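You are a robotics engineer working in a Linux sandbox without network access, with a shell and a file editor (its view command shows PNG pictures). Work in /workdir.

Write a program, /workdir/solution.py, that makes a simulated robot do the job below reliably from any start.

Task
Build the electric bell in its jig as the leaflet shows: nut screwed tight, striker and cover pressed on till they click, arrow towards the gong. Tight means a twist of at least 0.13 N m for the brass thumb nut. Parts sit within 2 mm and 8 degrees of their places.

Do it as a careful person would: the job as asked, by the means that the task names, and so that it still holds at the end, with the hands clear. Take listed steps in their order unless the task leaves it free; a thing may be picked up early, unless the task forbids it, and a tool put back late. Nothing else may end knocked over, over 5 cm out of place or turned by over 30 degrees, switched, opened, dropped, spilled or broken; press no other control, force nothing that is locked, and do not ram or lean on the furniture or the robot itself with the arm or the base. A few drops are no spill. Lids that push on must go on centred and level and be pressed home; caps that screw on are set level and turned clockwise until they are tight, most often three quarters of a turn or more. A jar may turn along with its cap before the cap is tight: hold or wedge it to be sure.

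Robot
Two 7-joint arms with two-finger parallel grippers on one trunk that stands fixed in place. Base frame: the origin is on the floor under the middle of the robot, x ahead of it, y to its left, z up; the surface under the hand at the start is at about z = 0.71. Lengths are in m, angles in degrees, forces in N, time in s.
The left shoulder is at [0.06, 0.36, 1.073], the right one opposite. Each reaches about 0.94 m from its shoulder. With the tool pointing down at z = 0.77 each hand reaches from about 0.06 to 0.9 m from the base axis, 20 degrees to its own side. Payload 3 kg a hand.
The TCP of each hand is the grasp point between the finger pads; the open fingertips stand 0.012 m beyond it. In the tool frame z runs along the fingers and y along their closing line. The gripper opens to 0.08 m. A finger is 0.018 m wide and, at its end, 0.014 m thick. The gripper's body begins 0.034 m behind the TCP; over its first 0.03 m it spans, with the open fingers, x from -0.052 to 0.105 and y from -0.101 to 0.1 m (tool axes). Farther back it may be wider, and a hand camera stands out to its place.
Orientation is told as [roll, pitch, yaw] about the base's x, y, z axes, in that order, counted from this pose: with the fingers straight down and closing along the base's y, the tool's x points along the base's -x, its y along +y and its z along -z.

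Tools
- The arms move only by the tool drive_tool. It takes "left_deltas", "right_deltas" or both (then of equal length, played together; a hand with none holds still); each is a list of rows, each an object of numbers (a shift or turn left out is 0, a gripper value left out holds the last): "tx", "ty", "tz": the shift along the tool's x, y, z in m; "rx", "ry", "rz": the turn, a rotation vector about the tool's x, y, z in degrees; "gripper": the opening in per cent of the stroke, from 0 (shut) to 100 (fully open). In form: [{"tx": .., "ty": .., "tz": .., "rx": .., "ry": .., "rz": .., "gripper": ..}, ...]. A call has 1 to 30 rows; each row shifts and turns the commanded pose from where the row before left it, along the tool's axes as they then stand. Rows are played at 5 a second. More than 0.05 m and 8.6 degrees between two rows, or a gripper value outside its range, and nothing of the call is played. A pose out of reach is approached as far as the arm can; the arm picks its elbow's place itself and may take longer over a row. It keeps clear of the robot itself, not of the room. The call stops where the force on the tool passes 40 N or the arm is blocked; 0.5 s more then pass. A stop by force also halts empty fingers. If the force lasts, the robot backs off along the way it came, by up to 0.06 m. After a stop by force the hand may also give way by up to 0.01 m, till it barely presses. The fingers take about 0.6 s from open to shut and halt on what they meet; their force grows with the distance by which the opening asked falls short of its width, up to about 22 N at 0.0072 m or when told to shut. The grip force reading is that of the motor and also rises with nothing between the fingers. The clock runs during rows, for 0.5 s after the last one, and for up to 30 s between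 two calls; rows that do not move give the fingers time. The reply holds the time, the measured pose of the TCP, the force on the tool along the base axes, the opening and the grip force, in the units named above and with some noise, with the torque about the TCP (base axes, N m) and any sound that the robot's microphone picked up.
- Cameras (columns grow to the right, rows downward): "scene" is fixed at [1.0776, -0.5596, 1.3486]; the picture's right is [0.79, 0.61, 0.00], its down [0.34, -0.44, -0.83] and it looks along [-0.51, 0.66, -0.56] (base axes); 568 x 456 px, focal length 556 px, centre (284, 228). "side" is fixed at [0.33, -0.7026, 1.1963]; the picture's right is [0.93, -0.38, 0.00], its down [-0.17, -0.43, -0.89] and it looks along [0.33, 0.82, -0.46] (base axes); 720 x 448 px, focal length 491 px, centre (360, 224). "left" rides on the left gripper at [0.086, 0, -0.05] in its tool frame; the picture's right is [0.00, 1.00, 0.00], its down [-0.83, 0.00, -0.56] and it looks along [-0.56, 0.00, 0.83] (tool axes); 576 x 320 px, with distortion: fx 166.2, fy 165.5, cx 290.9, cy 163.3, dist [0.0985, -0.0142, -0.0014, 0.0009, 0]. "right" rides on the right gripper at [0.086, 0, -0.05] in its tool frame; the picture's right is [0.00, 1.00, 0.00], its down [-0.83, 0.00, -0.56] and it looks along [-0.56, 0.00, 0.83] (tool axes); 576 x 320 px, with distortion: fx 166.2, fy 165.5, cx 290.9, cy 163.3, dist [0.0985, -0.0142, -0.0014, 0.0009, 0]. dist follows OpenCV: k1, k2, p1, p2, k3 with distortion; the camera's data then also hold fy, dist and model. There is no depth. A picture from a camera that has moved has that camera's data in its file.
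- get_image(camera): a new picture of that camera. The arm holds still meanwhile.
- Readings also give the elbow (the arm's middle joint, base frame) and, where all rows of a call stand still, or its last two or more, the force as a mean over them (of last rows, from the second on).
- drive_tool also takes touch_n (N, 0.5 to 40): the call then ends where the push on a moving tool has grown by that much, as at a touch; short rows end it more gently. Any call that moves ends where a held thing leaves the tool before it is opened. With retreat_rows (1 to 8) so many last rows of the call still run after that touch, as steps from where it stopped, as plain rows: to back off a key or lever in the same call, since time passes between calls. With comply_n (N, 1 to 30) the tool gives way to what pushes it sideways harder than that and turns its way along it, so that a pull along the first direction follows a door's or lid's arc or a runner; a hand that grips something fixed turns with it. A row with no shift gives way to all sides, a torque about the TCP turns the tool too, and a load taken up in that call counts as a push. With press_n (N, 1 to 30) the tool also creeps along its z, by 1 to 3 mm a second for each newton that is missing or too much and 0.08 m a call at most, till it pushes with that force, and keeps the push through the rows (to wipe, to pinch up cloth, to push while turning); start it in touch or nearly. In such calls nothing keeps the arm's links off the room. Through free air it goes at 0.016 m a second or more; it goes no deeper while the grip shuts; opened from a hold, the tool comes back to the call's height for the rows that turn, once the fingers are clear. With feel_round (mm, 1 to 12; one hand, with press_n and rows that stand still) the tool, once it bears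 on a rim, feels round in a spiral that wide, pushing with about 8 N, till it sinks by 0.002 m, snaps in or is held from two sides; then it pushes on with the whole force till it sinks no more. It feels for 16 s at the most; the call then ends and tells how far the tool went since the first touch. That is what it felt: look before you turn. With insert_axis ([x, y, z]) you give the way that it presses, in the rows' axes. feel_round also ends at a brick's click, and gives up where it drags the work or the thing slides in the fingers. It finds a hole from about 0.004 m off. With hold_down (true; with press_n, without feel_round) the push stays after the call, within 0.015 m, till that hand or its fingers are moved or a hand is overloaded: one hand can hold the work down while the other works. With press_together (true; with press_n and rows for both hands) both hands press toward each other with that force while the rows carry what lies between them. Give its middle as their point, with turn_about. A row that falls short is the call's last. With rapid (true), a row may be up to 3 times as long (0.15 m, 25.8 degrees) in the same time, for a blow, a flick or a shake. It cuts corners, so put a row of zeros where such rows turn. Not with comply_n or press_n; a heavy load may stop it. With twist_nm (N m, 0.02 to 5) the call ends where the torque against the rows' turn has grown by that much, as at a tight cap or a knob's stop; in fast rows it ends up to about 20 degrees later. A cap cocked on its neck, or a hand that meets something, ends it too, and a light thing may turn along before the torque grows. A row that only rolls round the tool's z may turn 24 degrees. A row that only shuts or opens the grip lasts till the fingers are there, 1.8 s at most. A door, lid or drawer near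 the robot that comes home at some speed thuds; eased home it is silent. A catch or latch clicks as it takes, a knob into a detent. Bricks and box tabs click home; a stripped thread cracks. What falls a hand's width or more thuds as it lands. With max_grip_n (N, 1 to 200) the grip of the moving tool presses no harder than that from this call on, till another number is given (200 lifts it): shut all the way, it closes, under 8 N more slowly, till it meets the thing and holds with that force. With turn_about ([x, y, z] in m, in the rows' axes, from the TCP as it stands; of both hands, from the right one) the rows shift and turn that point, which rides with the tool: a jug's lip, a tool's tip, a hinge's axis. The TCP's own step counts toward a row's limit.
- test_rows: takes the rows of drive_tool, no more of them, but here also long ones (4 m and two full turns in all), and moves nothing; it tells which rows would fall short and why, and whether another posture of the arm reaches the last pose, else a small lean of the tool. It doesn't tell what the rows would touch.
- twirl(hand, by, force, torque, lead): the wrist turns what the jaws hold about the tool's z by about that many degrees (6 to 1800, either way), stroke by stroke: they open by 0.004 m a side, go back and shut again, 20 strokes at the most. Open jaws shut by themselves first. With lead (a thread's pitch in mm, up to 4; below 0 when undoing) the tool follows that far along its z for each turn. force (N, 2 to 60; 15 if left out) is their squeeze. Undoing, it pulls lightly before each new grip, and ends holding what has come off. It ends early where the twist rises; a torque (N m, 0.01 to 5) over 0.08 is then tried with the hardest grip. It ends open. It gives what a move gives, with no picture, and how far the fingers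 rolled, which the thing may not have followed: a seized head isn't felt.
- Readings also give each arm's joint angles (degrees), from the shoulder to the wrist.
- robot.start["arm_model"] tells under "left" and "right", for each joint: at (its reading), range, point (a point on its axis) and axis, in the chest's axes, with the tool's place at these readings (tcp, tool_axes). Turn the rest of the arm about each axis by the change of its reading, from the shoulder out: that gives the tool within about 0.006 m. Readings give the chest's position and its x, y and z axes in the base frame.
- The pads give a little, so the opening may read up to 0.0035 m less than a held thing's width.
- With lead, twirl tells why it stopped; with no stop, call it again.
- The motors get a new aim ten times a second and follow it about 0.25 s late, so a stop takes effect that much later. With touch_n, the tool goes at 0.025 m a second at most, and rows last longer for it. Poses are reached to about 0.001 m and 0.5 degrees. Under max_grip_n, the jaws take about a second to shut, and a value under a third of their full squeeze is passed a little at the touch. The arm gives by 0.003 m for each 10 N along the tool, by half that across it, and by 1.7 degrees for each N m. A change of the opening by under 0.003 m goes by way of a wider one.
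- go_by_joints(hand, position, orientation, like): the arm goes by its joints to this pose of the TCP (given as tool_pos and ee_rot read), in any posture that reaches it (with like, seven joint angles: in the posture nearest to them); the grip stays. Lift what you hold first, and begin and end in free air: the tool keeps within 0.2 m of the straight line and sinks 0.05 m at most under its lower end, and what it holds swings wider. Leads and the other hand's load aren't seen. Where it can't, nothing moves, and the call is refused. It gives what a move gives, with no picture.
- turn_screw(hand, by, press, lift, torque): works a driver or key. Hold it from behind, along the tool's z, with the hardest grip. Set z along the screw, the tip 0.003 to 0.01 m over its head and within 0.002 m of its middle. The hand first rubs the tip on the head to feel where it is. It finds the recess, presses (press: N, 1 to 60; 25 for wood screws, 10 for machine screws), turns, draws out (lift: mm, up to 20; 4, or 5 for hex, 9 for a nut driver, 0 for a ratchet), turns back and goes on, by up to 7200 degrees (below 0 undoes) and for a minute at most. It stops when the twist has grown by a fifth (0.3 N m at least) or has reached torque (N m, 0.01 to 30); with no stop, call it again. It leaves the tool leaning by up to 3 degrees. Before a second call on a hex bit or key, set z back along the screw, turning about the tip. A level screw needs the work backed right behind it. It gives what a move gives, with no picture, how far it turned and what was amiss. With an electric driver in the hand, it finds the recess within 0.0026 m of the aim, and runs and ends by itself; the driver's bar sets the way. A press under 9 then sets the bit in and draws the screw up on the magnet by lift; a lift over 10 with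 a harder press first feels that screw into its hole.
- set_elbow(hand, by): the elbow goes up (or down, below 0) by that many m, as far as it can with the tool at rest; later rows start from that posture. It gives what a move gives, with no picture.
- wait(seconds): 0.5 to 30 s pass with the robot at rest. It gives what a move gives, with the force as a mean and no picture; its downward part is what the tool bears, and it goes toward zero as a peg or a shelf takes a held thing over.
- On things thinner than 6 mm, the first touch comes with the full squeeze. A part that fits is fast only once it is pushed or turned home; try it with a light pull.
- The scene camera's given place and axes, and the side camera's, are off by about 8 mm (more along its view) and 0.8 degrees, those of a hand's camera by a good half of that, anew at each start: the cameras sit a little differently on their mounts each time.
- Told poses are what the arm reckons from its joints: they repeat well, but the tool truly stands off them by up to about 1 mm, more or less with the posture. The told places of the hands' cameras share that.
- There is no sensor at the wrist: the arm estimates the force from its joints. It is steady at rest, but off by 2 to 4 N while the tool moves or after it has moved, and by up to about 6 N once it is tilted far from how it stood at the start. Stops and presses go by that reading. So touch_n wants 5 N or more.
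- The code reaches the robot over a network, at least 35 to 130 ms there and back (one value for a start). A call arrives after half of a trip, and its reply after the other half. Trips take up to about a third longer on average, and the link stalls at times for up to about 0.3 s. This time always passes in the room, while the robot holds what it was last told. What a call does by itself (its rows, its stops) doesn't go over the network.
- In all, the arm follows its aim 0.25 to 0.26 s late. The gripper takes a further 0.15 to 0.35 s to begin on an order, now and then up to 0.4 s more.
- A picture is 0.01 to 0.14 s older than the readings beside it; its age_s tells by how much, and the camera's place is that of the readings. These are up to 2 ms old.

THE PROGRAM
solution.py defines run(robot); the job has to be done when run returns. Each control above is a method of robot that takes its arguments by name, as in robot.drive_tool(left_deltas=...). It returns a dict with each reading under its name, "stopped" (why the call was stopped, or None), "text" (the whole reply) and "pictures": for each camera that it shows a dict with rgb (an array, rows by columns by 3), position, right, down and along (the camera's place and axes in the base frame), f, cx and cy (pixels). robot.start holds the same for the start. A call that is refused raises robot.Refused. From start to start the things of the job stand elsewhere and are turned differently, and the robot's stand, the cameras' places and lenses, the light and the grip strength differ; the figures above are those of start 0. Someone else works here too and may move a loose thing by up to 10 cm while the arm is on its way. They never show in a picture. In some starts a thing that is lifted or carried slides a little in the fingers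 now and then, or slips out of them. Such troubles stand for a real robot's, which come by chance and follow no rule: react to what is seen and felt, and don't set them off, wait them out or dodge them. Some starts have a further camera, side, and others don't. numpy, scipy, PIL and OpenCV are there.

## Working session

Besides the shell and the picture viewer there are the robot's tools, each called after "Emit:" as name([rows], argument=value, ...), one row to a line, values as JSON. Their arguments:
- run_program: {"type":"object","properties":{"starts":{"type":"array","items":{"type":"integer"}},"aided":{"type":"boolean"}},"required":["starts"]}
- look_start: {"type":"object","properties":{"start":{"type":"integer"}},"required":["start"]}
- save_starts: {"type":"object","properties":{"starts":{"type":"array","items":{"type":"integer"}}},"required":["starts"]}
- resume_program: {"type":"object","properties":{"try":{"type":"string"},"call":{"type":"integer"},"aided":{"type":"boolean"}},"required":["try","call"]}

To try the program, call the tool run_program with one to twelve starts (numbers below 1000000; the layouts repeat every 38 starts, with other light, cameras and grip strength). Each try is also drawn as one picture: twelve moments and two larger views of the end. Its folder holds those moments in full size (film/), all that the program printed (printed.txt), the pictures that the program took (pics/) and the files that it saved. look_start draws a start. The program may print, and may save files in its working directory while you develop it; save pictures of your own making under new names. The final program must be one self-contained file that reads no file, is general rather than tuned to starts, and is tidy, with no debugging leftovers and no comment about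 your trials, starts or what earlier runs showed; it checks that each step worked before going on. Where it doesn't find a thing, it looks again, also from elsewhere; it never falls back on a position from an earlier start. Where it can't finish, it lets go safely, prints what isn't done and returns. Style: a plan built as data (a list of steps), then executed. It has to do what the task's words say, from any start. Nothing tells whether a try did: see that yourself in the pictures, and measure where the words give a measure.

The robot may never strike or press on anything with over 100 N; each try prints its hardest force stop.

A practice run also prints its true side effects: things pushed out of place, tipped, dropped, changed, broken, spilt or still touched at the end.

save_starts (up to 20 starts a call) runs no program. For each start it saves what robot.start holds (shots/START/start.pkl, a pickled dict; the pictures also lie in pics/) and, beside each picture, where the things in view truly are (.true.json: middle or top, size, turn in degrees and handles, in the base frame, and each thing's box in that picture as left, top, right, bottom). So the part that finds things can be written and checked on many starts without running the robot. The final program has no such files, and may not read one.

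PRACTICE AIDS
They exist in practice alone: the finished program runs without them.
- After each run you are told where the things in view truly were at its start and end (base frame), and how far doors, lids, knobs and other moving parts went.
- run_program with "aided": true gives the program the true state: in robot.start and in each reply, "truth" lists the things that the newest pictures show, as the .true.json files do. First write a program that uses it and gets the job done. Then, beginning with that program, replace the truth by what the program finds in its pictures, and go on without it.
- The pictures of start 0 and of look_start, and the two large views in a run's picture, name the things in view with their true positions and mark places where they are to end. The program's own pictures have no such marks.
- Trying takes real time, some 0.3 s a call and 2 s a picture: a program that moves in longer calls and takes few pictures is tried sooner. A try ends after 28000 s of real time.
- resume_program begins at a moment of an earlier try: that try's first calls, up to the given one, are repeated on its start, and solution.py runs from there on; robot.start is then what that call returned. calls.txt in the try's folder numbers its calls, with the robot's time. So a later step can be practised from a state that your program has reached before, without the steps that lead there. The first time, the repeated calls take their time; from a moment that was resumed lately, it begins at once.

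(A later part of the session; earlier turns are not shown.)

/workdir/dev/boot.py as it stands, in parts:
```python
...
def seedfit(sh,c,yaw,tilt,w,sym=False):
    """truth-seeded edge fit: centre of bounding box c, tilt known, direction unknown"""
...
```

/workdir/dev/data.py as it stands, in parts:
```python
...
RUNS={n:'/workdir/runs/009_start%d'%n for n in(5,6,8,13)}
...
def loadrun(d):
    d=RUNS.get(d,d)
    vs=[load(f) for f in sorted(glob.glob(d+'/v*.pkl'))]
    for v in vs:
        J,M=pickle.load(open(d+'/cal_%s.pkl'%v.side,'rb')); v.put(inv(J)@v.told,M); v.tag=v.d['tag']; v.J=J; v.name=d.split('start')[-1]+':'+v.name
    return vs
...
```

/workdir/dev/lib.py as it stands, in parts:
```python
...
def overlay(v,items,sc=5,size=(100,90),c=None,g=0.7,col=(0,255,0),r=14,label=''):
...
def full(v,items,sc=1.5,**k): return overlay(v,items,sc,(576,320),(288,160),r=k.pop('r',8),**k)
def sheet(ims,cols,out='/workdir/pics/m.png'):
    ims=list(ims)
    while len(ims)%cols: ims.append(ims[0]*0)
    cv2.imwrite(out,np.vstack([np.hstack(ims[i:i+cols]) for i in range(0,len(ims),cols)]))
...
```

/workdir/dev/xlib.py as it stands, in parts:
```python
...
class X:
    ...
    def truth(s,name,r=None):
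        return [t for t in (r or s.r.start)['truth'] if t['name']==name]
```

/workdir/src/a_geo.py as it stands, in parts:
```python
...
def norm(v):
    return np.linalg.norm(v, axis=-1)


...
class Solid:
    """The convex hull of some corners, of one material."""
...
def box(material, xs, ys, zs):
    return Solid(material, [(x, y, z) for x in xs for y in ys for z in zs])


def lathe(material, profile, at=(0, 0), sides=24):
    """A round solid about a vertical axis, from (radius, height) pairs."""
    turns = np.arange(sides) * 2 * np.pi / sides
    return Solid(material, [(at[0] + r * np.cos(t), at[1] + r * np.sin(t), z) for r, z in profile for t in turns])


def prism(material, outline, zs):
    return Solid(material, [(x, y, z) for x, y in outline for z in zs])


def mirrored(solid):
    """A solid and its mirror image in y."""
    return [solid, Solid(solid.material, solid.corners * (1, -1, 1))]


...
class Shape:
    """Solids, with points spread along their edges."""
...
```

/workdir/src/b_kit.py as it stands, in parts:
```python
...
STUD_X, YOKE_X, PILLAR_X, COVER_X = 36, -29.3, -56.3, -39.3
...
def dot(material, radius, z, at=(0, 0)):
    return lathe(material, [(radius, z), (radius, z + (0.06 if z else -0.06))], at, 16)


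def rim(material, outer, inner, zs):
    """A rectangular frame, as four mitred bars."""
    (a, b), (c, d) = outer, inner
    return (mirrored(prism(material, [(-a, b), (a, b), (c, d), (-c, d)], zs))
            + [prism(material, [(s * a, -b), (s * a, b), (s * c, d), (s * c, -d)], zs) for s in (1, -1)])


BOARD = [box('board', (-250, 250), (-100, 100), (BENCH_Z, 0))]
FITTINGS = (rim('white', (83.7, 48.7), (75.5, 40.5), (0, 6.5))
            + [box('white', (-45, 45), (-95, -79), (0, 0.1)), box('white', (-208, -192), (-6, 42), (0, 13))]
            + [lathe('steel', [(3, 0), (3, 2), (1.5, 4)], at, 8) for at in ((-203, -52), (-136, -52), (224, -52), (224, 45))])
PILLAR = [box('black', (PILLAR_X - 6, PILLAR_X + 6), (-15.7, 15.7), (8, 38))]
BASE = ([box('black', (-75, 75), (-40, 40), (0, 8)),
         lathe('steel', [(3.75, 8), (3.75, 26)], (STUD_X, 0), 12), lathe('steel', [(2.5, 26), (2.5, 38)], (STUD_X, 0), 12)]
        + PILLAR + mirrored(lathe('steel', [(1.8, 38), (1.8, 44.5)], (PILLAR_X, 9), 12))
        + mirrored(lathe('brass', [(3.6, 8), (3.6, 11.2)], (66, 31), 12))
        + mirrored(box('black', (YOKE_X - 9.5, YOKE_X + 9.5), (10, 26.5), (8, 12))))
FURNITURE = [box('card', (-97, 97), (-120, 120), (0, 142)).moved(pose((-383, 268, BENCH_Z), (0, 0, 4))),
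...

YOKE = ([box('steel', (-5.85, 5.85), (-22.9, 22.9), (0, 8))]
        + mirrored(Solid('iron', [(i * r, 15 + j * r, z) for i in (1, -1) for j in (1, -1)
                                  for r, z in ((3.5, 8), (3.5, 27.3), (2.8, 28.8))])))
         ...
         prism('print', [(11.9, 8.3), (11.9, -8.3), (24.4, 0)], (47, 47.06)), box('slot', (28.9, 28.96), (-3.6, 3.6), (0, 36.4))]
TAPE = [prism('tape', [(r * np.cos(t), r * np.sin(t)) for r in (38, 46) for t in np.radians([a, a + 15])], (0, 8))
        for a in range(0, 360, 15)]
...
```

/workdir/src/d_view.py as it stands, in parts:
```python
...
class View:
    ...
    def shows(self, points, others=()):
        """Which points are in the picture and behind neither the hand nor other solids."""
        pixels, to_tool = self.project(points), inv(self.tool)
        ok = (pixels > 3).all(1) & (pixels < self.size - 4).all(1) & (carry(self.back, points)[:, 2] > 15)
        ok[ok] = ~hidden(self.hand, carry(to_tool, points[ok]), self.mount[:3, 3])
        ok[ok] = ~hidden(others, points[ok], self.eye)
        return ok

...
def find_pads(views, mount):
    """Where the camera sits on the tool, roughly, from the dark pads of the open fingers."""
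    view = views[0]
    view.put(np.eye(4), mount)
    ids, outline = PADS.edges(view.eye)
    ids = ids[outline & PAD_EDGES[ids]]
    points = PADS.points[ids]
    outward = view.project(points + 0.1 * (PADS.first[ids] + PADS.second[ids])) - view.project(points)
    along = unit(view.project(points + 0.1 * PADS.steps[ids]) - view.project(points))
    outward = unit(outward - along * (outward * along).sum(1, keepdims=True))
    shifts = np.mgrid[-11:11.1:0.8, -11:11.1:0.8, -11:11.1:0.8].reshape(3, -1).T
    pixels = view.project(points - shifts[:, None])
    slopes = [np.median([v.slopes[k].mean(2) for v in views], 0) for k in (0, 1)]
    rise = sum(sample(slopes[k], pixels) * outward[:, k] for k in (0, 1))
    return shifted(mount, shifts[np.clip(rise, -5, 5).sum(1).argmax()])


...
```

```bash
cd /workdir && cat src/e_map.py src/f_hand.py dev/x4.py dev/rec.py dev/build.sh
```

```text
# ---------------------------------------------------------------- what stands where, for keeping clear

MAP_LOW, MAP_SIZE = np.array([-750, -450]), np.array([1500, 1150])


def stamp(heights, solids):
    """Raise a height map (one cell a millimetre) to the tops of some solids."""
    for solid in solids:
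        low = np.clip(np.floor(solid.corners[:, :2].min(0) - MAP_LOW), 0, MAP_SIZE - 1).astype(int)
        high = np.clip(np.ceil(solid.corners[:, :2].max(0) - MAP_LOW), 0, MAP_SIZE - 1).astype(int) + 1
        x, y = np.ogrid[low[0]:high[0], low[1]:high[1]]
        top, bottom = np.inf, -np.inf
        for a, b, c, d in solid.planes:
            level = -(a * (x + MAP_LOW[0]) + b * (y + MAP_LOW[1]) + d) / (c if abs(c) > 1e-6 else 1e-6)
            top, bottom = (np.minimum(top, level), bottom) if c > -1e-6 else (top, np.maximum(bottom, level))
        patch = heights[low[0]:high[0], low[1]:high[1]]
        patch[:] = np.where(top >= bottom, np.maximum(patch, top), patch)
    return heights


def height(heights, points):
    cells = np.clip(np.rint(points[..., :2] - MAP_LOW).astype(int), 0, MAP_SIZE - 1)
    return heights[cells[..., 0], cells[..., 1]]


def outer_points(solids, spacing):
    shape = Shape(solids, spacing)
    return np.vstack([shape.corners, shape.points, skin(solids, spacing)[0]])


GROUND = stamp(np.full(MAP_SIZE, BENCH_Z, np.float32), BOARD + FITTINGS + BASE)
ROOM = stamp(GROUND.copy(), FURNITURE)
PALM_POINTS = outer_points(PALM, 14)
FINGER_POINTS = np.vstack([outer_points(FINGER[:1], 3.5), outer_points(FINGER[1:], 6)])


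class Clutter:
    """The room with some loose things in it."""

    def __init__(self, solids, overhangs=()):
        self.heights, self.overhangs = stamp(ROOM.copy(), solids), overhangs
        self.grown = {}

    def room(self, points, margin):
        """The least height of some points over whatever lies within a margin of them."""
        if margin not in self.grown:
            form = cv2.MORPH_ELLIPSE if margin < 12 else cv2.MORPH_RECT
            self.grown[margin] = cv2.dilate(self.heights, cv2.getStructuringElement(form, (2 * margin + 1,) * 2))
        room = points[..., 2] - height(self.grown[margin], points)
        for solid in self.overhangs:
            near = points[..., 0] < solid.corners[:, 0].max() + margin + 12
            room[near] = np.minimum(room[near], 10 * (solid.gap(points[near]) - margin))
        return room.min(-1)

    def hand_room(self, tools, opening, margin, load=None):
        """The least height of the hand, and of the points it carries, over things near it, for each tool pose."""
        finger = FINGER_POINTS + (0, opening / 2, 0)
        small = np.vstack([finger, finger * (1, -1, 1)] + ([] if load is None else [load]))
        return np.minimum(self.room(carry(tools, small), margin), self.room(carry(tools, PALM_POINTS), margin + 6) - 1)
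# ---------------------------------------------------------------- one hand

class Setback(Exception):
    """Something did not go as planned; the step starts over."""


def between(a, b, millimetres, degrees):
    """Poses on the straight way from a to b, b included."""
    distance, turn = apart(a, b)
    count = max(1, int(np.ceil(max(distance / millimetres, turn / degrees))))
    shift, turn = b[:3, 3] - a[:3, 3], rotvec(b @ inv(a))
    return [nudged(a, np.r_[shift, turn] * k / count, a[:3, 3]) for k in range(1, count + 1)]


class Hand:
    """One arm with its gripper and camera. Poses are in the jig's frame, as this arm reckons it."""

    def __init__(self, robot, side):
        self.robot, self.side = robot, side
        self.chain = Chain(robot.start, side)
        self.reading = robot.start
        self.aim = tool_pose(robot.start, side)
        self.mount = inv(self.aim) @ camera_pose(robot.start['pictures'][side])
        self.jig = np.eye(4)
        self.load = None                                  # points of what it carries, in the tool's frame

    @property
    def tool(self):
        return inv(self.jig) @ tool_pose(self.reading, self.side)

    @property
    def goal(self):
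        return inv(self.jig) @ self.aim

    @property
    def opening(self):
        return 1000 * self.reading[self.side + '_gripper_width']

    @property
    def joints(self):
        return np.array(self.reading[self.side + '_joint angles'])

    @property
    def force(self):
        return np.array(self.reading[self.side + '_wrist_force'])

    def call(self, control, **arguments):
        """Use a control after which the commanded pose is no longer known."""
        self.reading = getattr(self.robot, control)(hand=self.side, **arguments)
        self.aim = tool_pose(self.reading, self.side)
        return self.reading

    def drive(self, poses, opening=None, **options):
        """Play one row for each pose. Gives the reason for a stop, if there was one."""
        for first in range(0, len(poses), 30):
            rows = []
            for target in poses[first:first + 30]:
                step, self.aim = inv(self.aim) @ self.jig @ target, self.jig @ target
                rows.append(dict(zip(('tx', 'ty', 'tz', 'rx', 'ry', 'rz'), np.r_[step[:3, 3] / 1000, rotvec(step)].tolist())))
            if opening is not None:
                rows[0]['gripper'] = float(np.clip(opening / 0.8, 0, 100))
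            self.reading = self.robot.drive_tool(**{self.side + '_deltas': rows}, **options)
            if self.reading['stopped'] or 'press_n' in options or 'comply_n' in options:
                self.aim = tool_pose(self.reading, self.side)
            if self.reading['stopped']:
                return self.reading['stopped']
        return None

    def move(self, target, pace=40, **options):
        return self.drive(between(self.goal, target, pace, 8), **options)

    def grip(self, opening, **options):
        return self.drive([self.goal], opening, **options)

    def trim(self, target, within=0.25):
        """Come to a pose more exactly than a plain move does."""
        for _ in range(3):
            miss = target[:3, 3] - self.tool[:3, 3]
            if norm(miss[:2]) < within and abs(miss[2]) < 2 * within or norm(miss) > 3:
                return
            self.drive([shifted(self.goal, 0.8 * miss)])

    def look(self):
        self.reading = self.robot.wait(seconds=0.5)
        picture = self.robot.get_image(camera=self.side)['pictures'][self.side]
        view = View(picture, tool_pose(self.reading, self.side), self.opening)
        view.put(self.tool, self.mount)
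        return view

    def postures(self, tools, clutter, seeds=None):
        """Postures for tool poses, and their room to the joint limits; below 0 where the arm can't be."""
        joints, room = self.chain.solve(self.jig @ tools, seeds)
        points = carry(inv(self.jig), self.chain.forward(joints)[1].reshape(-1, 3)).reshape(-1, 7, 3)
        elbow, wrist, flange = points[:, 3], points[:, 4], points[:, 6] - 70 * tools[:, :3, 2]
        links = np.stack([elbow + (wrist - elbow) * s for s in (0, 0.3, 0.6, 0.8, 1)] + [flange, flange - 70 * tools[:, :3, 2]], 1)
        return joints, np.where(clutter.room(links, 62) > 62, room, -1)

    def route(self, target, clutter):
        """A clear way to a pose: straight if that is free, else by way of a greater height."""
        start = self.goal
        for lift in (None, 30, 70, 130, 200, 300):
            ends = [start, target]
            if lift is not None:
                level = min(max(start[2, 3], target[2, 3], min(start[2, 3], target[2, 3]) + lift), 400)
                ends = [shifted(end, (0, 0, level - end[2, 3])) for end in ends]
            joints, room = self.postures(np.array(ends), clutter)
            joints[0] = self.chain.solve(self.jig @ ends[0][None], self.joints[None])[0][0]
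            count = int(max(apart(*ends)[0] / 30, np.abs(joints[1] - joints[0]).max() / 6)) + 1
            share = np.linspace(0, 1, count + 1)[1:, None]
            seeds = joints[0] + (joints[1] - joints[0]) * share
            across = inv(self.jig) @ self.chain.forward(seeds)[0]
            across[:, :3, 3] = ends[0][:3, 3] + (ends[1] - ends[0])[:3, 3] * share
            across[-1] = ends[1]
            if room[1] < 0 or self.postures(across, clutter, seeds)[1].min() < 0:
                continue
            fine = np.array([p for a, b in zip([ends[0], *across], across) for p in between(a, b, 10, 4)])
            down = np.array(between(ends[1], target, 10, 4))
            if (clutter.hand_room(fine, self.opening, 8, self.load).min() > 6
                    and clutter.hand_room(down, self.opening, 2, self.load).min() > 0):
                corners = [start, ends[0], *across, target]
                return [p for a, b in zip(corners, corners[1:]) if max(apart(a, b)) > 0.01 for p in between(a, b, 45, 8.4)]
        return None

    def travel(self, target, clutter, **options):
        way = self.route(target, clutter)
        if way is None:
            raise Setback('no clear way for the %s hand' % self.side)
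        stop = self.drive(way, **options)
        if stop:
            raise Setback(stop)

    def facing(self, spot, heading, lean, distance):
        """The tool pose that has the camera look at a spot, heading that way and leaning that far from straight down."""
        camera = spin(heading - 90) @ pose(turn=(180 + lean, 0, 0)) @ spin(180)
        return pose(spot) @ camera @ pose((0, 0, -distance)) @ inv(self.mount)
PARK = {'left': pose((250, 620, 1100), (0, 0, 40)) @ DOWN, 'right': pose((300, -620, 1100), (0, 0, -40)) @ DOWN}
TOUR = {'right': [((0, 0, 0), 180, 34, 170), ((0, 0, 0), 90, 25, 230), ((70, 120, 0), 90, 10, 210), ((200, 10, 0), 90, 10, 220), ((200, 0, 0), 0, 25, 200)],
        'left': [((0, 0, 0), 0, 34, 170), ((0, 0, 0), 90, 25, 230), ((-70, 120, 0), 90, 10, 210), ((-120, -20, 0), 90, 10, 220), ((-180, 0, 0), 180, 28, 220)]}
NAMES = ['iron yoke', 'bell coil', 'white gong spacer', 'chrome gong', 'brass thumb nut', 'bell striker', 'red bell cover']
def vantage(h, spot, clutter, seen):
    opts = [(hd, lean, d) for hd in range(0, 360, 20) for lean, d in ((34, 160), (20, 175), (48, 165), (30, 210), (56, 185)) if all(abs((hd - s + 180) % 360 - 180) >= 60 for s in seen)]
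    tools = np.array([h.facing(spot, *o) for o in opts])
    joints, room = h.postures(tools, clutter)
    ok = (room > 8) & (clutter.hand_room(tools, 80, 8) > 6)
    cost = np.abs(joints - h.joints).max(1) / 60 + np.array([abs(o[1] - 34) / 30 + (o[2] - 160) / 25 for o in opts]) + np.maximum(25 - room, 0) / 10
    for i in np.argsort(cost):
        if ok[i] and h.route(tools[i], clutter) is not None:
            return opts[i][0], tools[i]
    return None, None
def run(robot):
    t0 = time.time()
    hands = {s: Hand(robot, s) for s in ('left', 'right')}
    found = [find_jig(View(robot.start['pictures'][s], h.aim, h.opening)) for s, h in hands.items()]
    jig = max(found, key=lambda f: f[0])[1]
    clutter = Clutter([box('x', (-300, 350), (-150, 200), (0, 45))], [Solid('card', np.vstack([carry(pose((-472, y, -15)), s.corners) for y in (-25, 15)])) for s in LEAFLET[1:]])
    truth = {}
    for s in ('right', 'left'):
        h, o = hands[s], hands['left' if s == 'right' else 'right']
        h.jig = jig if s == 'right' else o.jig
        o.drive(between(o.goal, inv(o.jig) @ PARK[o.side], 45, 8))
        views = []; h.tag = 'survey'
        for spot, heading, lean, dist in TOUR[s]:
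            try:
                h.travel(h.facing(spot, heading, lean, dist), clutter)
            except Setback as e:
                print('skip', spot, e); continue
            views.append(h.look())
            for t in views[-1].truth:
                if t['name'] in NAMES: truth[(t['name'], tuple(np.round(t['centre'], 2)))] = t
        m0 = h.mount
        m = find_pads(views, h.mount)
        h.jig, h.mount, q = calibrate(views, h.jig, m, (8, 6, 4, 3, 2, 1.5, 1.5))
        print(round(max(f[0] for f in found), 2), round(q, 2), h.jig[:3, 3])
        pickle.dump((h.jig, h.mount), open('cal_%s.pkl' % s, 'wb'))
        if CLOSE:
            for t in sorted(truth.values(), key=lambda t: t['centre'][1]):
                spot = carry(inv(h.jig), 1000 * np.array(t['centre']))
                if (t['centre'][1] < -0.02) != (s == 'right'): continue
                seen = []; h.tag = t['name']
                for k in range(2):
                    hd, tool = vantage(h, spot, clutter, seen)
                    if hd is None: print('no view', t['name'], spot); break
                    seen.append(hd); h.travel(tool, clutter); h.look()
                pass
    print(round(time.time() - t0))
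CLOSE = True
import pickle, time
np.set_printoptions(precision=2, suppress=True, linewidth=160)
_count = [0]
_look = Hand.look
def _saved(self):
    self.reading = self.robot.wait(seconds=0.5)
    r = self.robot.get_image(camera=self.side)
    picture = r['pictures'][self.side]
    view = View(picture, tool_pose(self.reading, self.side), self.opening)
    view.put(self.tool, self.mount)
    view.truth = r.get('truth'); view.n = _count[0]
    pickle.dump(dict(picture=picture, told=view.told, opening=view.opening, side=self.side, jig=self.jig, mount=self.mount, truth=r.get('truth'), tag=getattr(self, 'tag', '')), open('v%03d.pkl' % _count[0], 'wb'))
    _count[0] += 1
    return view
Hand.look = _saved
#!/bin/bash
# build.sh [extra files...] : concatenate src into solution.py
cd /workdir; python3 - "$@" <<'P'
import sys,glob
fs=sorted(glob.glob('src/[a-z]_*.py'))+sys.argv[1:]
open('solution.py','w').write('\n\n'.join(open(f).read().rstrip('\n')+'\n' for f in fs))
P
```

```bash
cd /workdir && cat dev/lib.py dev/data.py dev/boot.py dev/pfit.py dev/f_coil.py dev/f_rest.py dev/truth.py; ls runs runs/010_start0 | head -80
```

```text
import sys,glob,pickle,os,time,json
for _f in sorted(glob.glob('/workdir/src/[a-z]_*.py')): exec(compile(open(_f).read(),_f,'exec'),globals())
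np.set_printoptions(precision=2,suppress=True,linewidth=170)
def load(f):
    d=pickle.load(open(f,'rb')); v=View(d['picture'],d['told'],d['opening']); v.m0=v.mount
    v.d=d; v.side=d['side']; v.name=os.path.basename(f)[:-4]; v.put(inv(d['jig'])@v.told,d['mount']); return v
def overlay(v,items,sc=5,size=(100,90),c=None,g=0.7,col=(0,255,0),r=14,label=''):
    uvs=[]
    for sh,T in items:
        i,_=sh.edges(carry(inv(T),v.eye)); P=carry(T,sh.points[i]); P=P[carry(v.back,P)[:,2]>10]; uvs.append(v.project(P))
    if c is None: c=(uvs[0].min(0)+uvs[0].max(0))/2
    elif len(c)==3: c=v.project(np.array([c],float))[0]
    o=np.array(c)-np.array(size)/2
    im=cv2.warpAffine(v.rgb,np.array([[sc,0,-o[0]*sc],[0,sc,-o[1]*sc]],float),(int(size[0]*sc),int(size[1]*sc)),flags=cv2.INTER_CUBIC)
    im=(255*(im/255.)**g).astype(np.uint8)[:,:,::-1].copy()
    for uv in uvs:
        for u in (uv-o)*sc: cv2.circle(im,(int(u[0]*16),int(u[1]*16)),r,col,-1,cv2.LINE_AA,4)
    cv2.putText(im,getattr(v,'name','')+' '+label,(3,14),0,.45,(0,255,255),1)
    return im
def full(v,items,sc=1.5,**k): return overlay(v,items,sc,(576,320),(288,160),r=k.pop('r',8),**k)
def sheet(ims,cols,out='/workdir/pics/m.png'):
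    ims=list(ims)
    while len(ims)%cols: ims.append(ims[0]*0)
    cv2.imwrite(out,np.vstack([np.hstack(ims[i:i+cols]) for i in range(0,len(ims),cols)]))
def ortho(v,xs,ys,z,res=0.5):
    X,Y=np.meshgrid(np.arange(*xs,res),np.arange(ys[1],ys[0],-res))
    return sample(v.rgb,v.project(np.stack([X,Y,X*0+z],-1)),cv2.INTER_CUBIC)[:,:,::-1].copy()
from lib import *
import truth
RUNS={n:'/workdir/runs/009_start%d'%n for n in(5,6,8,13)}
RUNS.update({n:'/workdir/runs/010_start%d'%n for n in(0,7,9,11,14,17,18,19,25,29,33,37)})
def loadrun(d):
    d=RUNS.get(d,d)
    vs=[load(f) for f in sorted(glob.glob(d+'/v*.pkl'))]
    for v in vs:
        J,M=pickle.load(open(d+'/cal_%s.pkl'%v.side,'rb')); v.put(inv(J)@v.told,M); v.tag=v.d['tag']; v.J=J; v.name=d.split('start')[-1]+':'+v.name
    return vs
def things(vs,name):
    """truth entries (jig frame centre, yaw, tilt) for a name"""
    J=vs[0].J; c=np.round((J[:3,3]-(35,23,0))/50)*50+(35,23,0); out={}
    for v in vs:
        for t in v.d['truth'] or []:
            if t['name']==name: out[tuple(t['centre'])]=(truth.rel(t,c),(t['yaw']+270)%360-180,t['tilt'])
    return list(out.values())
def closeups(vs,name):
    out=[]
    for c,yaw,tilt in things(vs,name):
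        w=[v for v in vs if v.tag==name and norm(v.project(c[None])[0]-v.centre)<12]
        if w: out.append((c,yaw,tilt,w))
    return out
from data import *
from pfit import pfit,defs
def sphere(count):
    k=np.arange(count)+.5; z=1-2*k/count; t=np.pi*(1+5**.5)*k
    return np.c_[np.sqrt(1-z*z)*np.cos(t),np.sqrt(1-z*z)*np.sin(t),z]
def seedfit(sh,c,yaw,tilt,w,sym=False):
    """truth-seeded edge fit: centre of bounding box c, tilt known, direction unknown"""
    C=[]
    for d in (range(0,360,30) if tilt>2 else [0]):
        for s in ([0] if (sym or tilt<=2) else range(0,360,30) if tilt>30 else [0]):
            R=pose(turn=tilt*np.array([np.cos(np.radians(d)),np.sin(np.radians(d)),0]))@spin(yaw+s)
            x=R[:3,0]
            if not sym and tilt>30 and norm(x[:2])>.5 and abs((np.degrees(np.arctan2(x[1],x[0]))-yaw+180)%360-180)>25: continue
            C.append(pose(c)@R@pose(-sh.middle))
    sc=[sum(edge_terms(v,sh,T,3,c)[2] for v in w) for T in C]
    R=[refine(sh,C[i],w,(3,3,2,2,1.5,1.5),(1,1,1,10,10,10) if tilt>2 else (1,1,1,.3,.3,2)) for i in np.argsort(sc)[::-1][:5]]
    return max(R,key=lambda r:r[1])
def gather(name,sh,sym=False,runs=RUNS):
    out=[]
    for n in runs:
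        vs=loadrun(n)
        for c,yaw,tilt,w in closeups(vs,name):
            if len(w)<2: continue
            T,q=seedfit(sh,c+(0,0,.2),yaw,tilt,w,sym); out.append([T,w,(1,1,1,10,10,10) if tilt>2 else (1,1,1,.3,.3,2),n,tilt,q])
    return out
def show(sh,I,sz,cols=8,n=32,px=200):
    sheet([overlay(v,[(sh,i[0])],px/sz,(sz,sz),label='t%d %.2f'%(i[4],i[5]),r=10) for i in I for v in i[1]][:n],cols)
from lib import *
import inspect
def defs(fn): return {k:float(p.default) for k,p in inspect.signature(fn).parameters.items()}
def bary(sh):
    off=np.cumsum([0]+[len(s.corners) for s in sh.solids]); out=[]
    G=np.abs(np.array([s.gap(sh.points) for s in sh.solids]))
    for i,(p,st) in enumerate(zip(sh.points,sh.steps)):
        for o in np.argsort(G[:,i]):
            C=sh.solids[o].corners; d=unit(st); t=(C-p)@d; on=np.flatnonzero(norm(C-p-t[:,None]*d)<1e-4)
            if len(on)>1 and t[on].min()<0<t[on].max(): break
        a=on[t[on].argmin()];b=on[t[on].argmax()]
        out.append((off[o]+a,off[o]+b,-t[a]/(t[b]-t[a])))
    out=np.array(out); return out[:,0].astype(int),out[:,1].astype(int),out[:,2:]
def pfit(fn,insts,rngs,par=None,fix=(),prior=1.5,sig=(10,)*3+(20,)*3,vsig=(0.25,0.04),sp=1.2,keep=None,verbose=True):
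    """insts: list of [T, views(, sig)]; shared shape parameters"""
    par={**defs(fn),**(par or {})}; par0=dict(par); free=[k for k in par if k not in fix]; m=len(free); n=m+6*len(insts)
    T0=[i[0] for i in insts]; PL=np.diag(np.repeat(vsig,3)**2)
    for rng in rngs:
        sh=Shape(fn(**par),sp); a,b,t=bary(sh); dP=[]
        for k in free:
            C=np.vstack([s.corners for s in fn(**{**par,k:par[k]+0.01})]); dP.append(((C[a]*(1-t)+C[b]*t)-sh.points)/0.01)
        H=np.zeros((n,n)); g=np.zeros(n); rs=[]; fo=ex=0
        for j,I in enumerate(insts):
            T=I[0]; about=carry(T,sh.middle)
            for v in I[1]:
                ids,outl=sh.edges(carry(inv(T),v.eye)); P=carry(T,sh.points[ids])
                ok=v.shows(P) if keep is None else keep(sh,ids,outl)
                ids,outl,P=ids[ok],outl[ok],P[ok]
                if len(ids)<3: continue
                outw=(sh.first[ids]+sh.second[ids])*(sh.sign[ids]*outl)[:,None]
                r,G,c,L=v.match(P,sh.steps[ids]@T[:3,:3].T,outw@T[:3,:3].T,rng)
                tr=np.clip((c-.8)/6,0,1)/(1+(r/max(rng/3,.45))**2); w=tr*np.minimum(L,2)/.8; rs.append(r[tr>.1]); fo+=tr@L; ex+=L.sum()
                Jm=np.c_[np.stack([(d[ids]@T[:3,:3].T*G).sum(1) for d in dP],1) if m else np.zeros((len(G),0)),G,np.radians(np.cross(P-about,G))]
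                Jv=np.c_[G,np.radians(np.cross(P-v.eye,G))]
                A=Jm.T@(Jm*w[:,None]); B=Jm.T@(Jv*w[:,None]); K=B@np.linalg.inv(Jv.T@(Jv*w[:,None])+np.linalg.inv(PL))
                ix=np.r_[np.arange(m),m+6*j+np.arange(6)]
                H[np.ix_(ix,ix)]+=A-K@B.T; g[ix]+=Jm.T@(w*r)-K@(Jv.T@(w*r))
            s=np.array(I[2] if len(I)>2 else sig,float); ix=m+6*j+np.arange(6)
            H[ix,ix]+=1/s**2+0.05; g[ix]+=np.r_[about-carry(T0[j],sh.middle),rotvec(T@inv(T0[j]))]/s**2
        for j,k in enumerate(free): H[j,j]+=1/prior**2; g[j]+=(par[k]-par0[k])/prior**2
        d=-np.linalg.solve(H,g)
        for j,k in enumerate(free): par[k]+=d[j]
        for j,I in enumerate(insts): I[0]=nudged(I[0],d[m+6*j:][:6],carry(I[0],sh.middle))
    if verbose:
        sd=np.sqrt(np.diag(np.linalg.inv(H)))
        print(fn.__name__,'res %.2f found %.2f'%(np.median(np.abs(np.concatenate(rs))),fo/ex),' '.join('%s=%.2f(%.2f)'%(k,par[k],sd[j]) for j,k in enumerate(free)))
    return par
from boot import *
def coil(a=13,b=12,x1=12,y1=5.5,x2=9,y2=9.3,x3=5,t=1.5,H=19,w=9.8,la=12,lb=5.5,h=3.8):
    o=[(i*x,j*y) for i in(1,-1) for j in(1,-1) for x,y in((x1,y1),(x2,y2),(x3,b))]+[(a,0),(-a,0)]
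    return [prism('black',o,(0,t)),prism('black',o,(H-t,H)),lathe('copper',[(w,t),(w,H-t)]),box('print',(-la,la),(-lb,lb),(H,H+.04)),box('hole',(-h,h),(-h,h),(H-.06,H+.1)),box('hole',(-h,h),(-h,h),(-.06,.06))]
sh=Shape(coil()); I=gather('bell coil',sh)
print([(i[3],i[4],round(i[5],2)) for i in I])
p=pfit(coil,[i for i in I if i[5]>.45],(2,1.5,1.5,1.5),fix=('H',),prior=.7)
sh=Shape(coil(**p)); show(sh,sorted(I,key=lambda i:-i[4]),45,n=40)
from boot import *
def yoke(a=5.85,b=22.9,h=8,y=15,px=3.5,py=3.5,h1=27.3,h2=28.9,c=.7):
    return [box('steel',(-a,a),(-b,b),(0,h))]+mirrored(Solid('iron',[(i*(px-d),y+j*(py-d),z) for i in(1,-1) for j in(1,-1) for d,z in((0,h),(0,h1),(c,h2))]))
def spacer(r=9,h=18,ri=4.3): return [lathe('white',[(r,0),(r,h)]),dot('hole',ri,0),dot('hole',ri,h)]
def nut(r=10,h=14,c=1.5,ch=1.5,ri=3): return [lathe('brass',[(r,0),(r,h-ch),(r-c,h)]),dot('hole',ri,0)]
def gong(r=29,h0=6,r1=27.6,h1=12.5,r2=26.6,h3=15.9,h4=16.7,H=17,ri=4): return [lathe('mirror',[(r,0),(r,h0),(r1,h1)],sides=36),lathe('chrome',[(r2,h1),(r2-2,h1+1.7),(17,h3),(10,h4),(5,H)],sides=36),dot('hole',ri,H)]
def striker(a=6,b=16,h=11.6,hy=9,hr=2.3,lw=7.1,lz=2.4,x0=15.3,x1=39.3,pw=21,z0=1.9,z1=3.6,wz=3.6,bx=71,bz=-7.3,br=3.3):
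    return [box('brass',(-a,a),(-b,b),(0,h)),box('steel',(a,x0),(-lw,lw),(lz-.2,lz+.2)),box('steel',(x0,x1),(-pw,pw),(z0,z1)),box('steel',(x1,bx),(-.6,.6),(wz-.6,wz+.6)),
      lathe('brass',[(br*np.cos(t),br*np.sin(t)+bz) for t in np.radians([-72,-36,0,36,72])],(bx,0),12)]+mirrored(dot('hole',hr,h,(0,hy)))
def cover(a=28.9,b=34.4,h=47,l0=-21,l1=5,lw=6.8,t0=11.9,t1=24.4,tw=8.3,sw=3.6,sh=36.4):
    return [box('red',(-a,a),(-b,b),(0,h)),box('print',(l0,l1),(-lw,lw),(h,h+.06)),prism('print',[(t0,tw),(t0,-tw),(t1,0)],(h,h+.06)),box('slot',(a,a+.06),(-sw,sw),(0,sh))]
F={'yoke':('iron yoke',yoke,0,60,()),'spacer':('white gong spacer',spacer,1,40,()),'nut':('brass thumb nut',nut,1,40,()),'gong':('chrome gong',gong,1,85,('H','h3','h4')),'striker':('bell striker',striker,0,100,()),'cover':('red bell cover',cover,0,130,())}
if __name__=='__main__':
  for k in sys.argv[1:]:
    name,fn,sym,sz,fix=F[k]
    sh=Shape(fn()); I=gather(name,sh,sym)
    print([(i[3],i[4],round(float(i[5]),2)) for i in I])
    m=np.median([i[5] for i in I])
    p=pfit(fn,[i for i in I if i[5]>.75*m],(2,1.5,1.5,1.5),fix=fix,prior=.7)
    sh=Shape(fn(**p)); show(sh,sorted(I,key=lambda i:-i[4]),sz,n=24,cols=6,px=280); os.rename('../pics/m.png','../pics/%s.png'%k)
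import json,glob,numpy as np
def layout(n):
    T={}
    for m in (n%38,n%38+38):
      for f in glob.glob('/workdir/shots/%d/pics/*.true.json'%m):
        d=json.load(open(f)); d=d if isinstance(d,list) else d.get('things',d.get('truth'))
        for t in d: T[(t['name'],tuple(np.round(t['centre'],2)))]=t
    L=list(T.values())
    b=[t for t in L if t['name'] in('black bell base','bell board')]
    c=np.array(b[0]['centre'])*1000 if b else None
    return L,c
def rel(t,c):
    p=np.array(t['centre'])*1000; return np.array([-(p[1]-c[1]),p[0]-c[0],p[2]-725])
NAMES = ['iron yoke', 'bell coil', 'white gong spacer', 'chrome gong', 'brass thumb nut', 'bell striker', 'red bell cover']
if __name__=='__main__':
  for n in range(38):
    L,c=layout(n)
    if c is None: print(n,'no jig');continue
    s=''
    for t in L:
        p=rel(t,c).round().astype(int)
        if t['name'] in('bell leaflet','brown scrap box') : s+=' | %s %s %s %d'%(t['name'][5:12],p[:2],(np.array(t['size'])*1000).astype(int) if n<3 else '',t['yaw']+90)
    for t in L:
        p=rel(t,c).round().astype(int)
        if t['name'] in NAMES and p[0]<-185: s+=' | %s %s y%d t%d'%(t['name'].split()[-1],p,(t['yaw']+270)%360-180,t['tilt'])
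    print(n,s)
runs:
002_start1
004_start0
005_start2
006_start21
007_start0
008_start0
009_start13
009_start5
009_start6
009_start8
010_start0
010_start11
010_start14
010_start17
010_start18
010_start19
010_start25
010_start29
010_start33
010_start37
010_start7
010_start9

runs/010_start0:
cal_left.pkl
cal_right.pkl
calls.txt
film
film.png
pics
printed.txt
solution.py
v000.pkl
v001.pkl
v002.pkl
v003.pkl
v004.pkl
v005.pkl
v006.pkl
v007.pkl
v008.pkl
v009.pkl
v010.pkl
v011.pkl
v012.pkl
v013.pkl
v014.pkl
v015.pkl
v016.pkl
v017.pkl
v018.pkl
v019.pkl
v020.pkl
v021.pkl
v022.pkl
v023.pkl
v024.pkl
v025.pkl
```

View /workdir/start0/pics/000_scene.png

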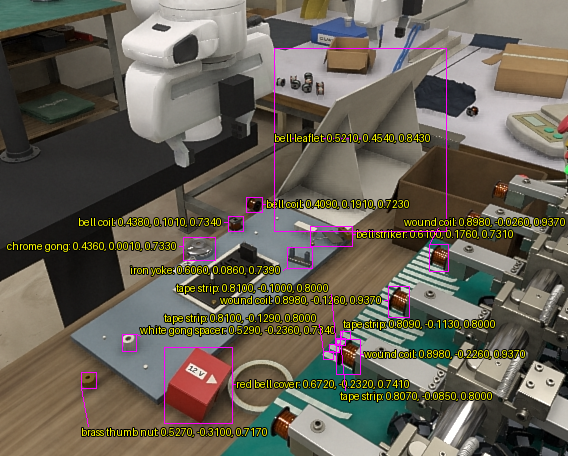

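```bash
cd /workdir && python3 - <<'P'
import re
s=open('src/b_kit.py').read()
s=s.replace("""FITTINGS = (rim('white', (83.7, 48.7), (75.5, 40.5), (0, 6.5))
            + [box('white', (-45, 45), (-95, -79), (0, 0.1)), box('white', (-208, -192), (-6, 42), (0, 13))]""",
"""FITTINGS = (rim('white', (83.8, 48.8), (76.7, 41.6), (0, 6.6))
            + [box('white', (-45, 45), (-95, -81), (0, 0.1)), box('white', (-209, -193), (-1.3, 41.9), (0, 12.7))]""")
s=s.replace("(PILLAR_X - 6, PILLAR_X + 6)","(PILLAR_X - 5.7, PILLAR_X + 5.7)")
s=s.replace("lathe('steel', [(3.75, 8), (3.75, 26)], (STUD_X, 0), 12), lathe('steel', [(2.5, 26), (2.5, 38)], (STUD_X, 0), 12)]","lathe('steel', [(3.7, 8), (3.7, 26)], (STUD_X, 0), 12), lathe('steel', [(2.5, 26), (2.5, 37.5)], (STUD_X, 0), 12)]")
s=s.replace("[(3.6, 8), (3.6, 11.2)], (66, 31)","[(3.5, 8), (3.5, 11)], (66.2, 31.1)")
s=s.replace("(YOKE_X - 9.5, YOKE_X + 9.5), (10, 26.5)","(YOKE_X - 8.4, YOKE_X + 8.4), (10, 25.5)")
a=s.index("YOKE = ("); b=s.index("TAPE = [")
s=s[:a]+'''YOKE = ([box('steel', (-5.8, 5.8), (-22.85, 22.85), (0, 7.8))]
        + mirrored(Solid('iron', [(i * r, 15 + j * r, z) for i in (1, -1) for j in (1, -1)
                                  for r, z in ((3.5, 7.8), (3.5, 27), (2.3, 29))])))
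FLANGE = [(i * x, j * y) for i in (1, -1) for j in (1, -1) for x, y in ((12.4, 2), (12.1, 6), (9.8, 9.8), (5.9, 11.9))]
COIL = [prism('flange', FLANGE, (0, 1)), prism('flange', FLANGE, (18, 19)), lathe('copper', [(9.3, 1), (9.3, 18)]),
        box('label', (-12, 12), (-5.6, 5.6), (19, 19.04)),
        box('hole', (-3.65, 3.65), (-3.65, 3.65), (19.04, 19.1)), box('hole', (-3.65, 3.65), (-3.65, 3.65), (-0.06, 0))]
SPACER = [lathe('white', [(8.9, 0), (8.9, 18)]), dot('bore', 4.2, 0), dot('bore', 4.2, 18)]
GONG = [lathe('mirror', [(28.9, 0), (28.9, 5), (27.4, 12.7)], sides=36),
        lathe('chrome', [(27.3, 12.7), (25.3, 14.4), (17, 15.9), (10, 16.7), (5, 17)], sides=36), dot('hole', 4, 17)]
NUT = [lathe('brass', [(10, 0), (10, 11.8), (8, 13.8)]), dot('hole', 3.1, 0)]
STRIKER = ([box('brass', (-5.9, 5.9), (-15.9, 15.9), (0, 11.6)), box('steel', (5.9, 15.4), (-7, 7), (1.9, 2.3)),
            box('steel', (15.4, 39.2), (-21, 21), (2, 3.4)), box('steel', (39.2, 71), (-0.6, 0.6), (2.6, 3.8)),
            lathe('brass', [(3.2 * np.cos(t), 3.2 * np.sin(t) - 7.6) for t in np.radians([-72, -36, 0, 36, 72])], (70.9, 0), 12)]
           + mirrored(dot('hole', 2.35, 11.6, (0, 9))) + mirrored(dot('hole', 2.35, 0, (0, 9))))
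COVER = [box('red', (-28.9, 28.9), (-34.5, 34.5), (0, 46.9)), box('print', (-21.1, 5.2), (-6.7, 6.7), (46.9, 46.96)),
         prism('print', [(11.9, 8.5), (11.9, -8.5), (24.5, 0)], (46.9, 46.96)), box('slot', (28.9, 28.96), (-3.6, 3.6), (0, 36.8))]
'''+s[b:]
open('src/b_kit.py','w').write(s)
s=open('src/d_view.py').read()
s=s.replace("np.mgrid[-11:11.1:0.8, -11:11.1:0.8, -11:11.1:0.8]","np.mgrid[-13.5:14:0.9, -13.5:14:0.9, -13.5:14:0.9]")
open('src/d_view.py','w').write(s)
P
cd dev && cat > t14.py <<'P'
from data import *
vs=loadrun(int(sys.argv[1]))
sheet([full(v,[],sc=1.1,g=0.8,label=v.side) if 0 else overlay(v,[],1.1,(576,320),(288,160),g=.8,label=v.side) for v in vs if v.tag=='survey'],3)
P
python3 t14.py 7
```

```text
(no output)
```

View /workdir/pics/m.png

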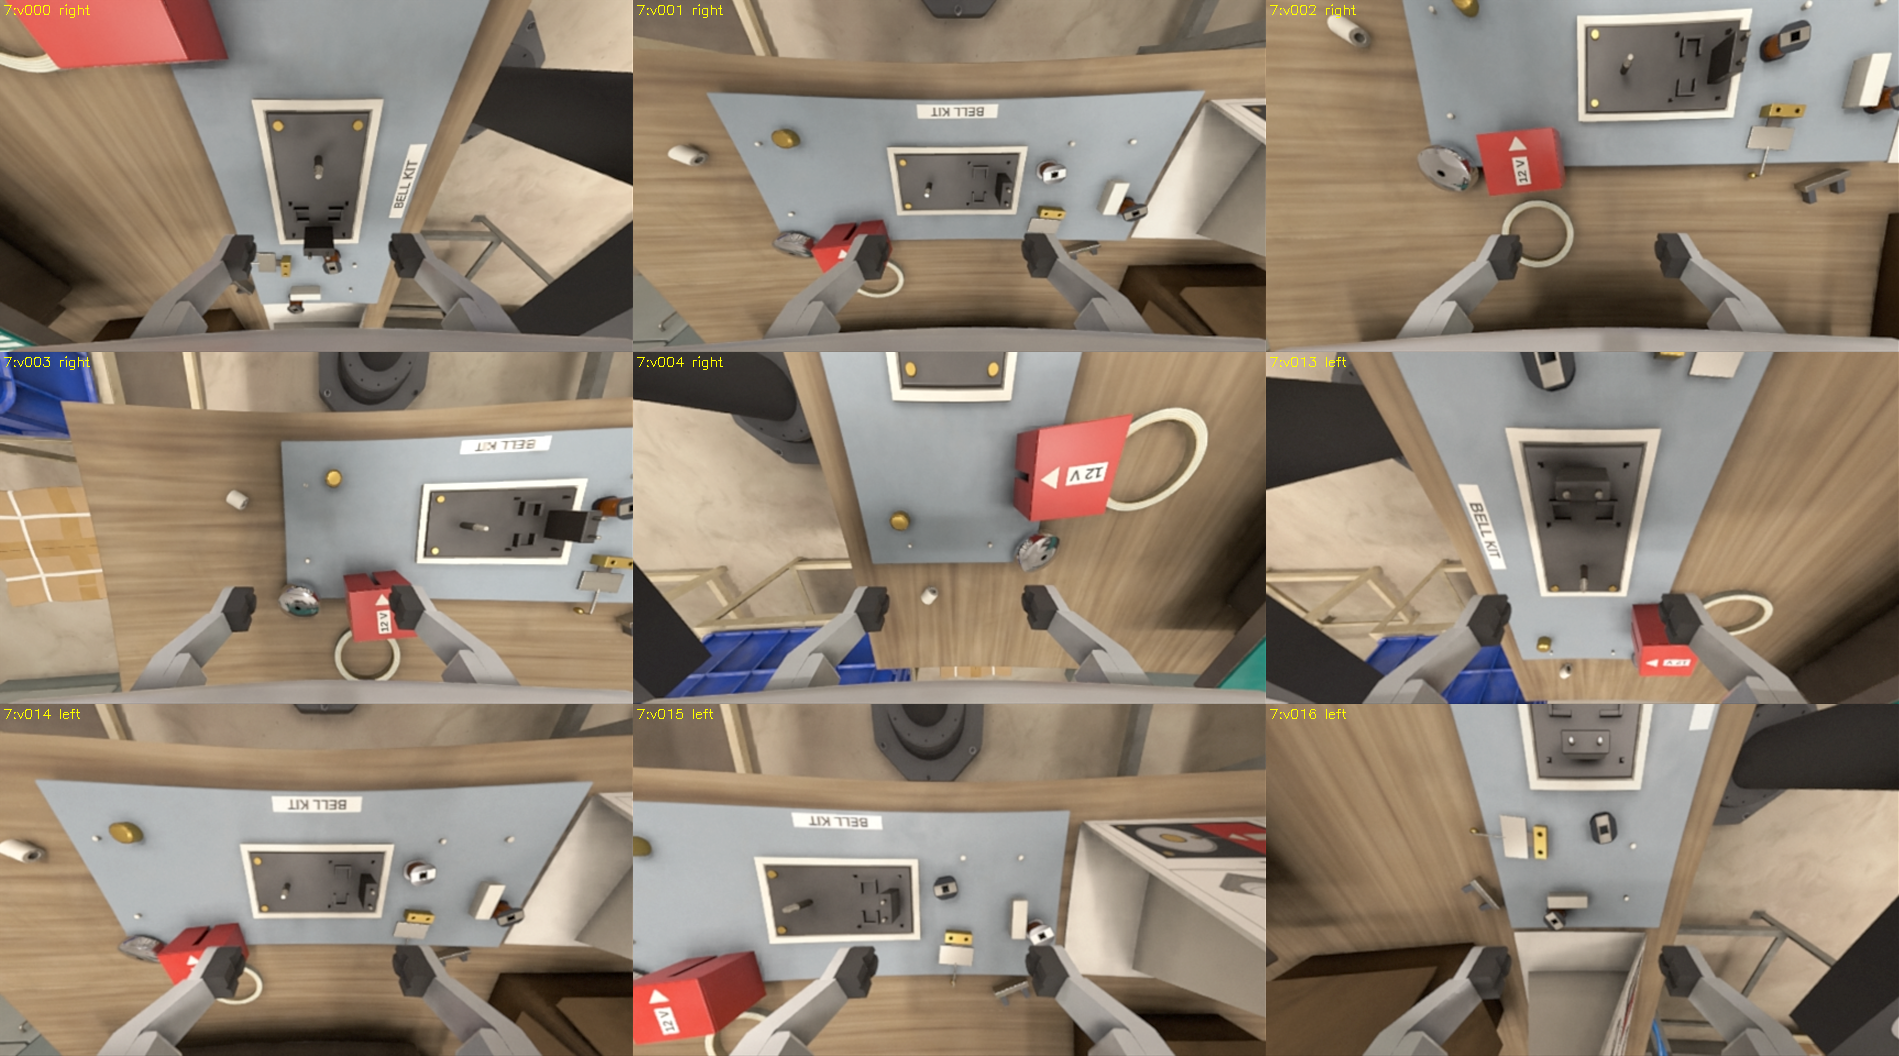

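```bash
cd /workdir/dev && cat > mkgt.py <<'P'
from boot import *
SH={'iron yoke':(YOKE,0),'bell coil':(COIL,0),'white gong spacer':(SPACER,1),'chrome gong':(GONG,1),'brass thumb nut':(NUT,1),'bell striker':(STRIKER,0),'red bell cover':(COVER,0)}
SH={k:(Shape(s),y) for k,(s,y) in SH.items()}
GT={}
for n in RUNS:
    vs=loadrun(n); J=vs[0].J; c0=np.round((J[:3,3]-(35,23,0))/50)*50+(35,23,0); GT[n]=[]
    for name,(sh,sym) in SH.items():
        E={}
        for i,v in enumerate(vs):
            for t in v.d['truth'] or []:
                if t['name']==name: E.setdefault(tuple(np.round(t['centre'],3)),[t,[]])[1].append(i)
        for t,ids in E.values():
            c=truth.rel(t,c0); yaw=(t['yaw']+270)%360-180
            w=[vs[i] for i in ids if vs[i].shows(c[None])[0]]
            w=sorted(w,key=lambda v:norm(v.eye-c))[:5]
            if not w: print(n,name,'unseen',c); continue
            T,q=seedfit(sh,c+(0,0,.2),yaw,t['tilt'],w,sym)
            GT[n].append(dict(name=name,T=T,c=c,yaw=yaw,tilt=t['tilt'],q=q,ids=ids))
    print(n,' '.join('%s t%d %.2f [%d..%d]'%(g['name'].split()[-1],g['tilt'],g['q'],g['ids'][0],g['ids'][-1]) for g in GT[n]),flush=True)
pickle.dump(GT,open('gt.pkl','wb'))
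P
time python3 mkgt.py
```

```text
5 yoke t0 0.59 [0..25] coil t0 0.54 [0..25] coil t90 0.30 [0..25] spacer t0 0.60 [0..25] gong t9 0.60 [0..25] nut t90 0.43 [0..25] striker t0 0.51 [0..25] cover t16 0.64 [0..25]
6 yoke t97 0.29 [0..24] coil t46 0.56 [0..24] coil t0 0.61 [0..24] spacer t0 0.67 [0..24] gong t24 0.49 [0..24] nut t0 0.72 [0..24] striker t8 0.67 [0..24] cover t0 0.72 [0..24]
8 yoke t0 0.59 [0..23] coil t90 0.37 [0..23] coil t0 0.59 [0..23] spacer t0 0.74 [0..23] gong t0 0.49 [0..23] nut t0 0.49 [0..23] striker t16 0.55 [0..23] cover t13 0.69 [0..23]
13 yoke t0 0.70 [0..25] coil t0 0.64 [0..25] coil t37 0.44 [0..25] spacer t0 0.65 [0..25] gong t0 0.56 [0..25] nut t0 0.39 [0..25] striker t17 0.54 [0..25] cover t21 0.67 [0..25]
0 yoke t0 0.52 [0..25] coil t0 0.60 [0..25] coil t90 0.43 [0..25] spacer t0 0.66 [0..25] gong t0 0.54 [0..25] nut t180 0.68 [0..25] striker t8 0.57 [0..25] cover t17 0.70 [0..25]
7 yoke t97 0.51 [0..24] coil t0 0.59 [0..24] coil t0 0.53 [0..24] spacer t90 0.61 [0..24] gong t22 0.53 [0..24] nut t0 0.63 [0..24] striker t0 0.58 [0..24] cover t0 0.68 [0..24]
9 yoke t0 0.64 [0..24] coil t90 0.35 [0..24] coil t0 0.62 [0..24] spacer t0 0.56 [0..24] gong t0 0.69 [0..24] nut t0 0.39 [0..24] striker t8 0.57 [0..24] cover t16 0.77 [0..3] cover t0 0.64 [4..24]
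11 yoke t21 0.54 [0..23] coil t0 0.59 [0..23] coil t0 0.57 [0..23] spacer t180 0.69 [0..23] gong t0 0.56 [0..23] nut t0 0.31 [0..23] striker t17 0.50 [0..23] cover t16 0.70 [0..23]
14 yoke t0 0.58 [0..24] coil t90 0.43 [0..15] coil t0 0.57 [0..24] coil t90 0.50 [16..24] spacer t0 0.68 [0..24] gong t0 0.54 [0..24] nut t0 0.45 [0..24] striker t4 0.64 [0..24] cover t0 0.71 [0..24]
17 yoke t97 0.38 [0..24] coil t0 0.51 [0..24] coil t0 0.56 [0..24] spacer t0 0.66 [0..24] gong t0 0.59 [0..24] nut t0 0.46 [0..24] striker t23 0.50 [0..24] cover t0 0.44 [0..24]
18 yoke t0 0.55 [0..24] coil t0 0.59 [0..24] coil t0 0.55 [0..24] spacer t0 0.66 [0..24] gong t0 0.59 [0..24] nut t0 0.57 [0..24] striker t42 0.48 [0..24] cover t23 0.62 [0..24]
19 yoke t32 0.54 [0..24] coil t19 0.61 [0..24] coil t0 0.60 [0..24] spacer t0 0.69 [0..24] gong t0 0.63 [0..24] nut t0 0.61 [0..24] striker t8 0.68 [0..24] cover t14 0.58 [0..24]
25 yoke t0 0.66 [0..24] coil t90 0.41 [0..24] coil t0 0.64 [0..21] coil t0 0.50 [22..24] spacer t0 0.68 [0..24] gong t0 0.61 [0..24] nut t0 0.74 [0..24] striker t8 0.57 [0..24] cover t0 0.63 [0..24]
29 yoke t0 0.57 [0..25] coil t0 0.50 [0..25] coil t90 0.32 [0..25] spacer t0 0.66 [0..25] gong t0 0.57 [0..25] nut t0 0.58 [0..25] striker t0 0.66 [0..25] cover t12 0.66 [0..25]
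33 yoke t0 0.65 [0..23] coil t0 0.56 [0..23] coil t0 0.49 [0..23] spacer t0 0.66 [0..23] gong t16 0.45 [0..23] nut t0 0.63 [0..23] striker t0 0.53 [0..23] cover t21 0.70 [0..23]
37 yoke t0 0.70 [0..22] coil t0 0.56 [0..22] coil t90 0.48 [0..22] spacer t0 0.73 [0..22] gong t0 0.61 [0..22] nut t0 0.44 [0..22] striker t19 0.63 [0..22] cover t24 0.64 [0..22]
real	0m37.761s
user	0m37.279s
sys	0m0.412s
```

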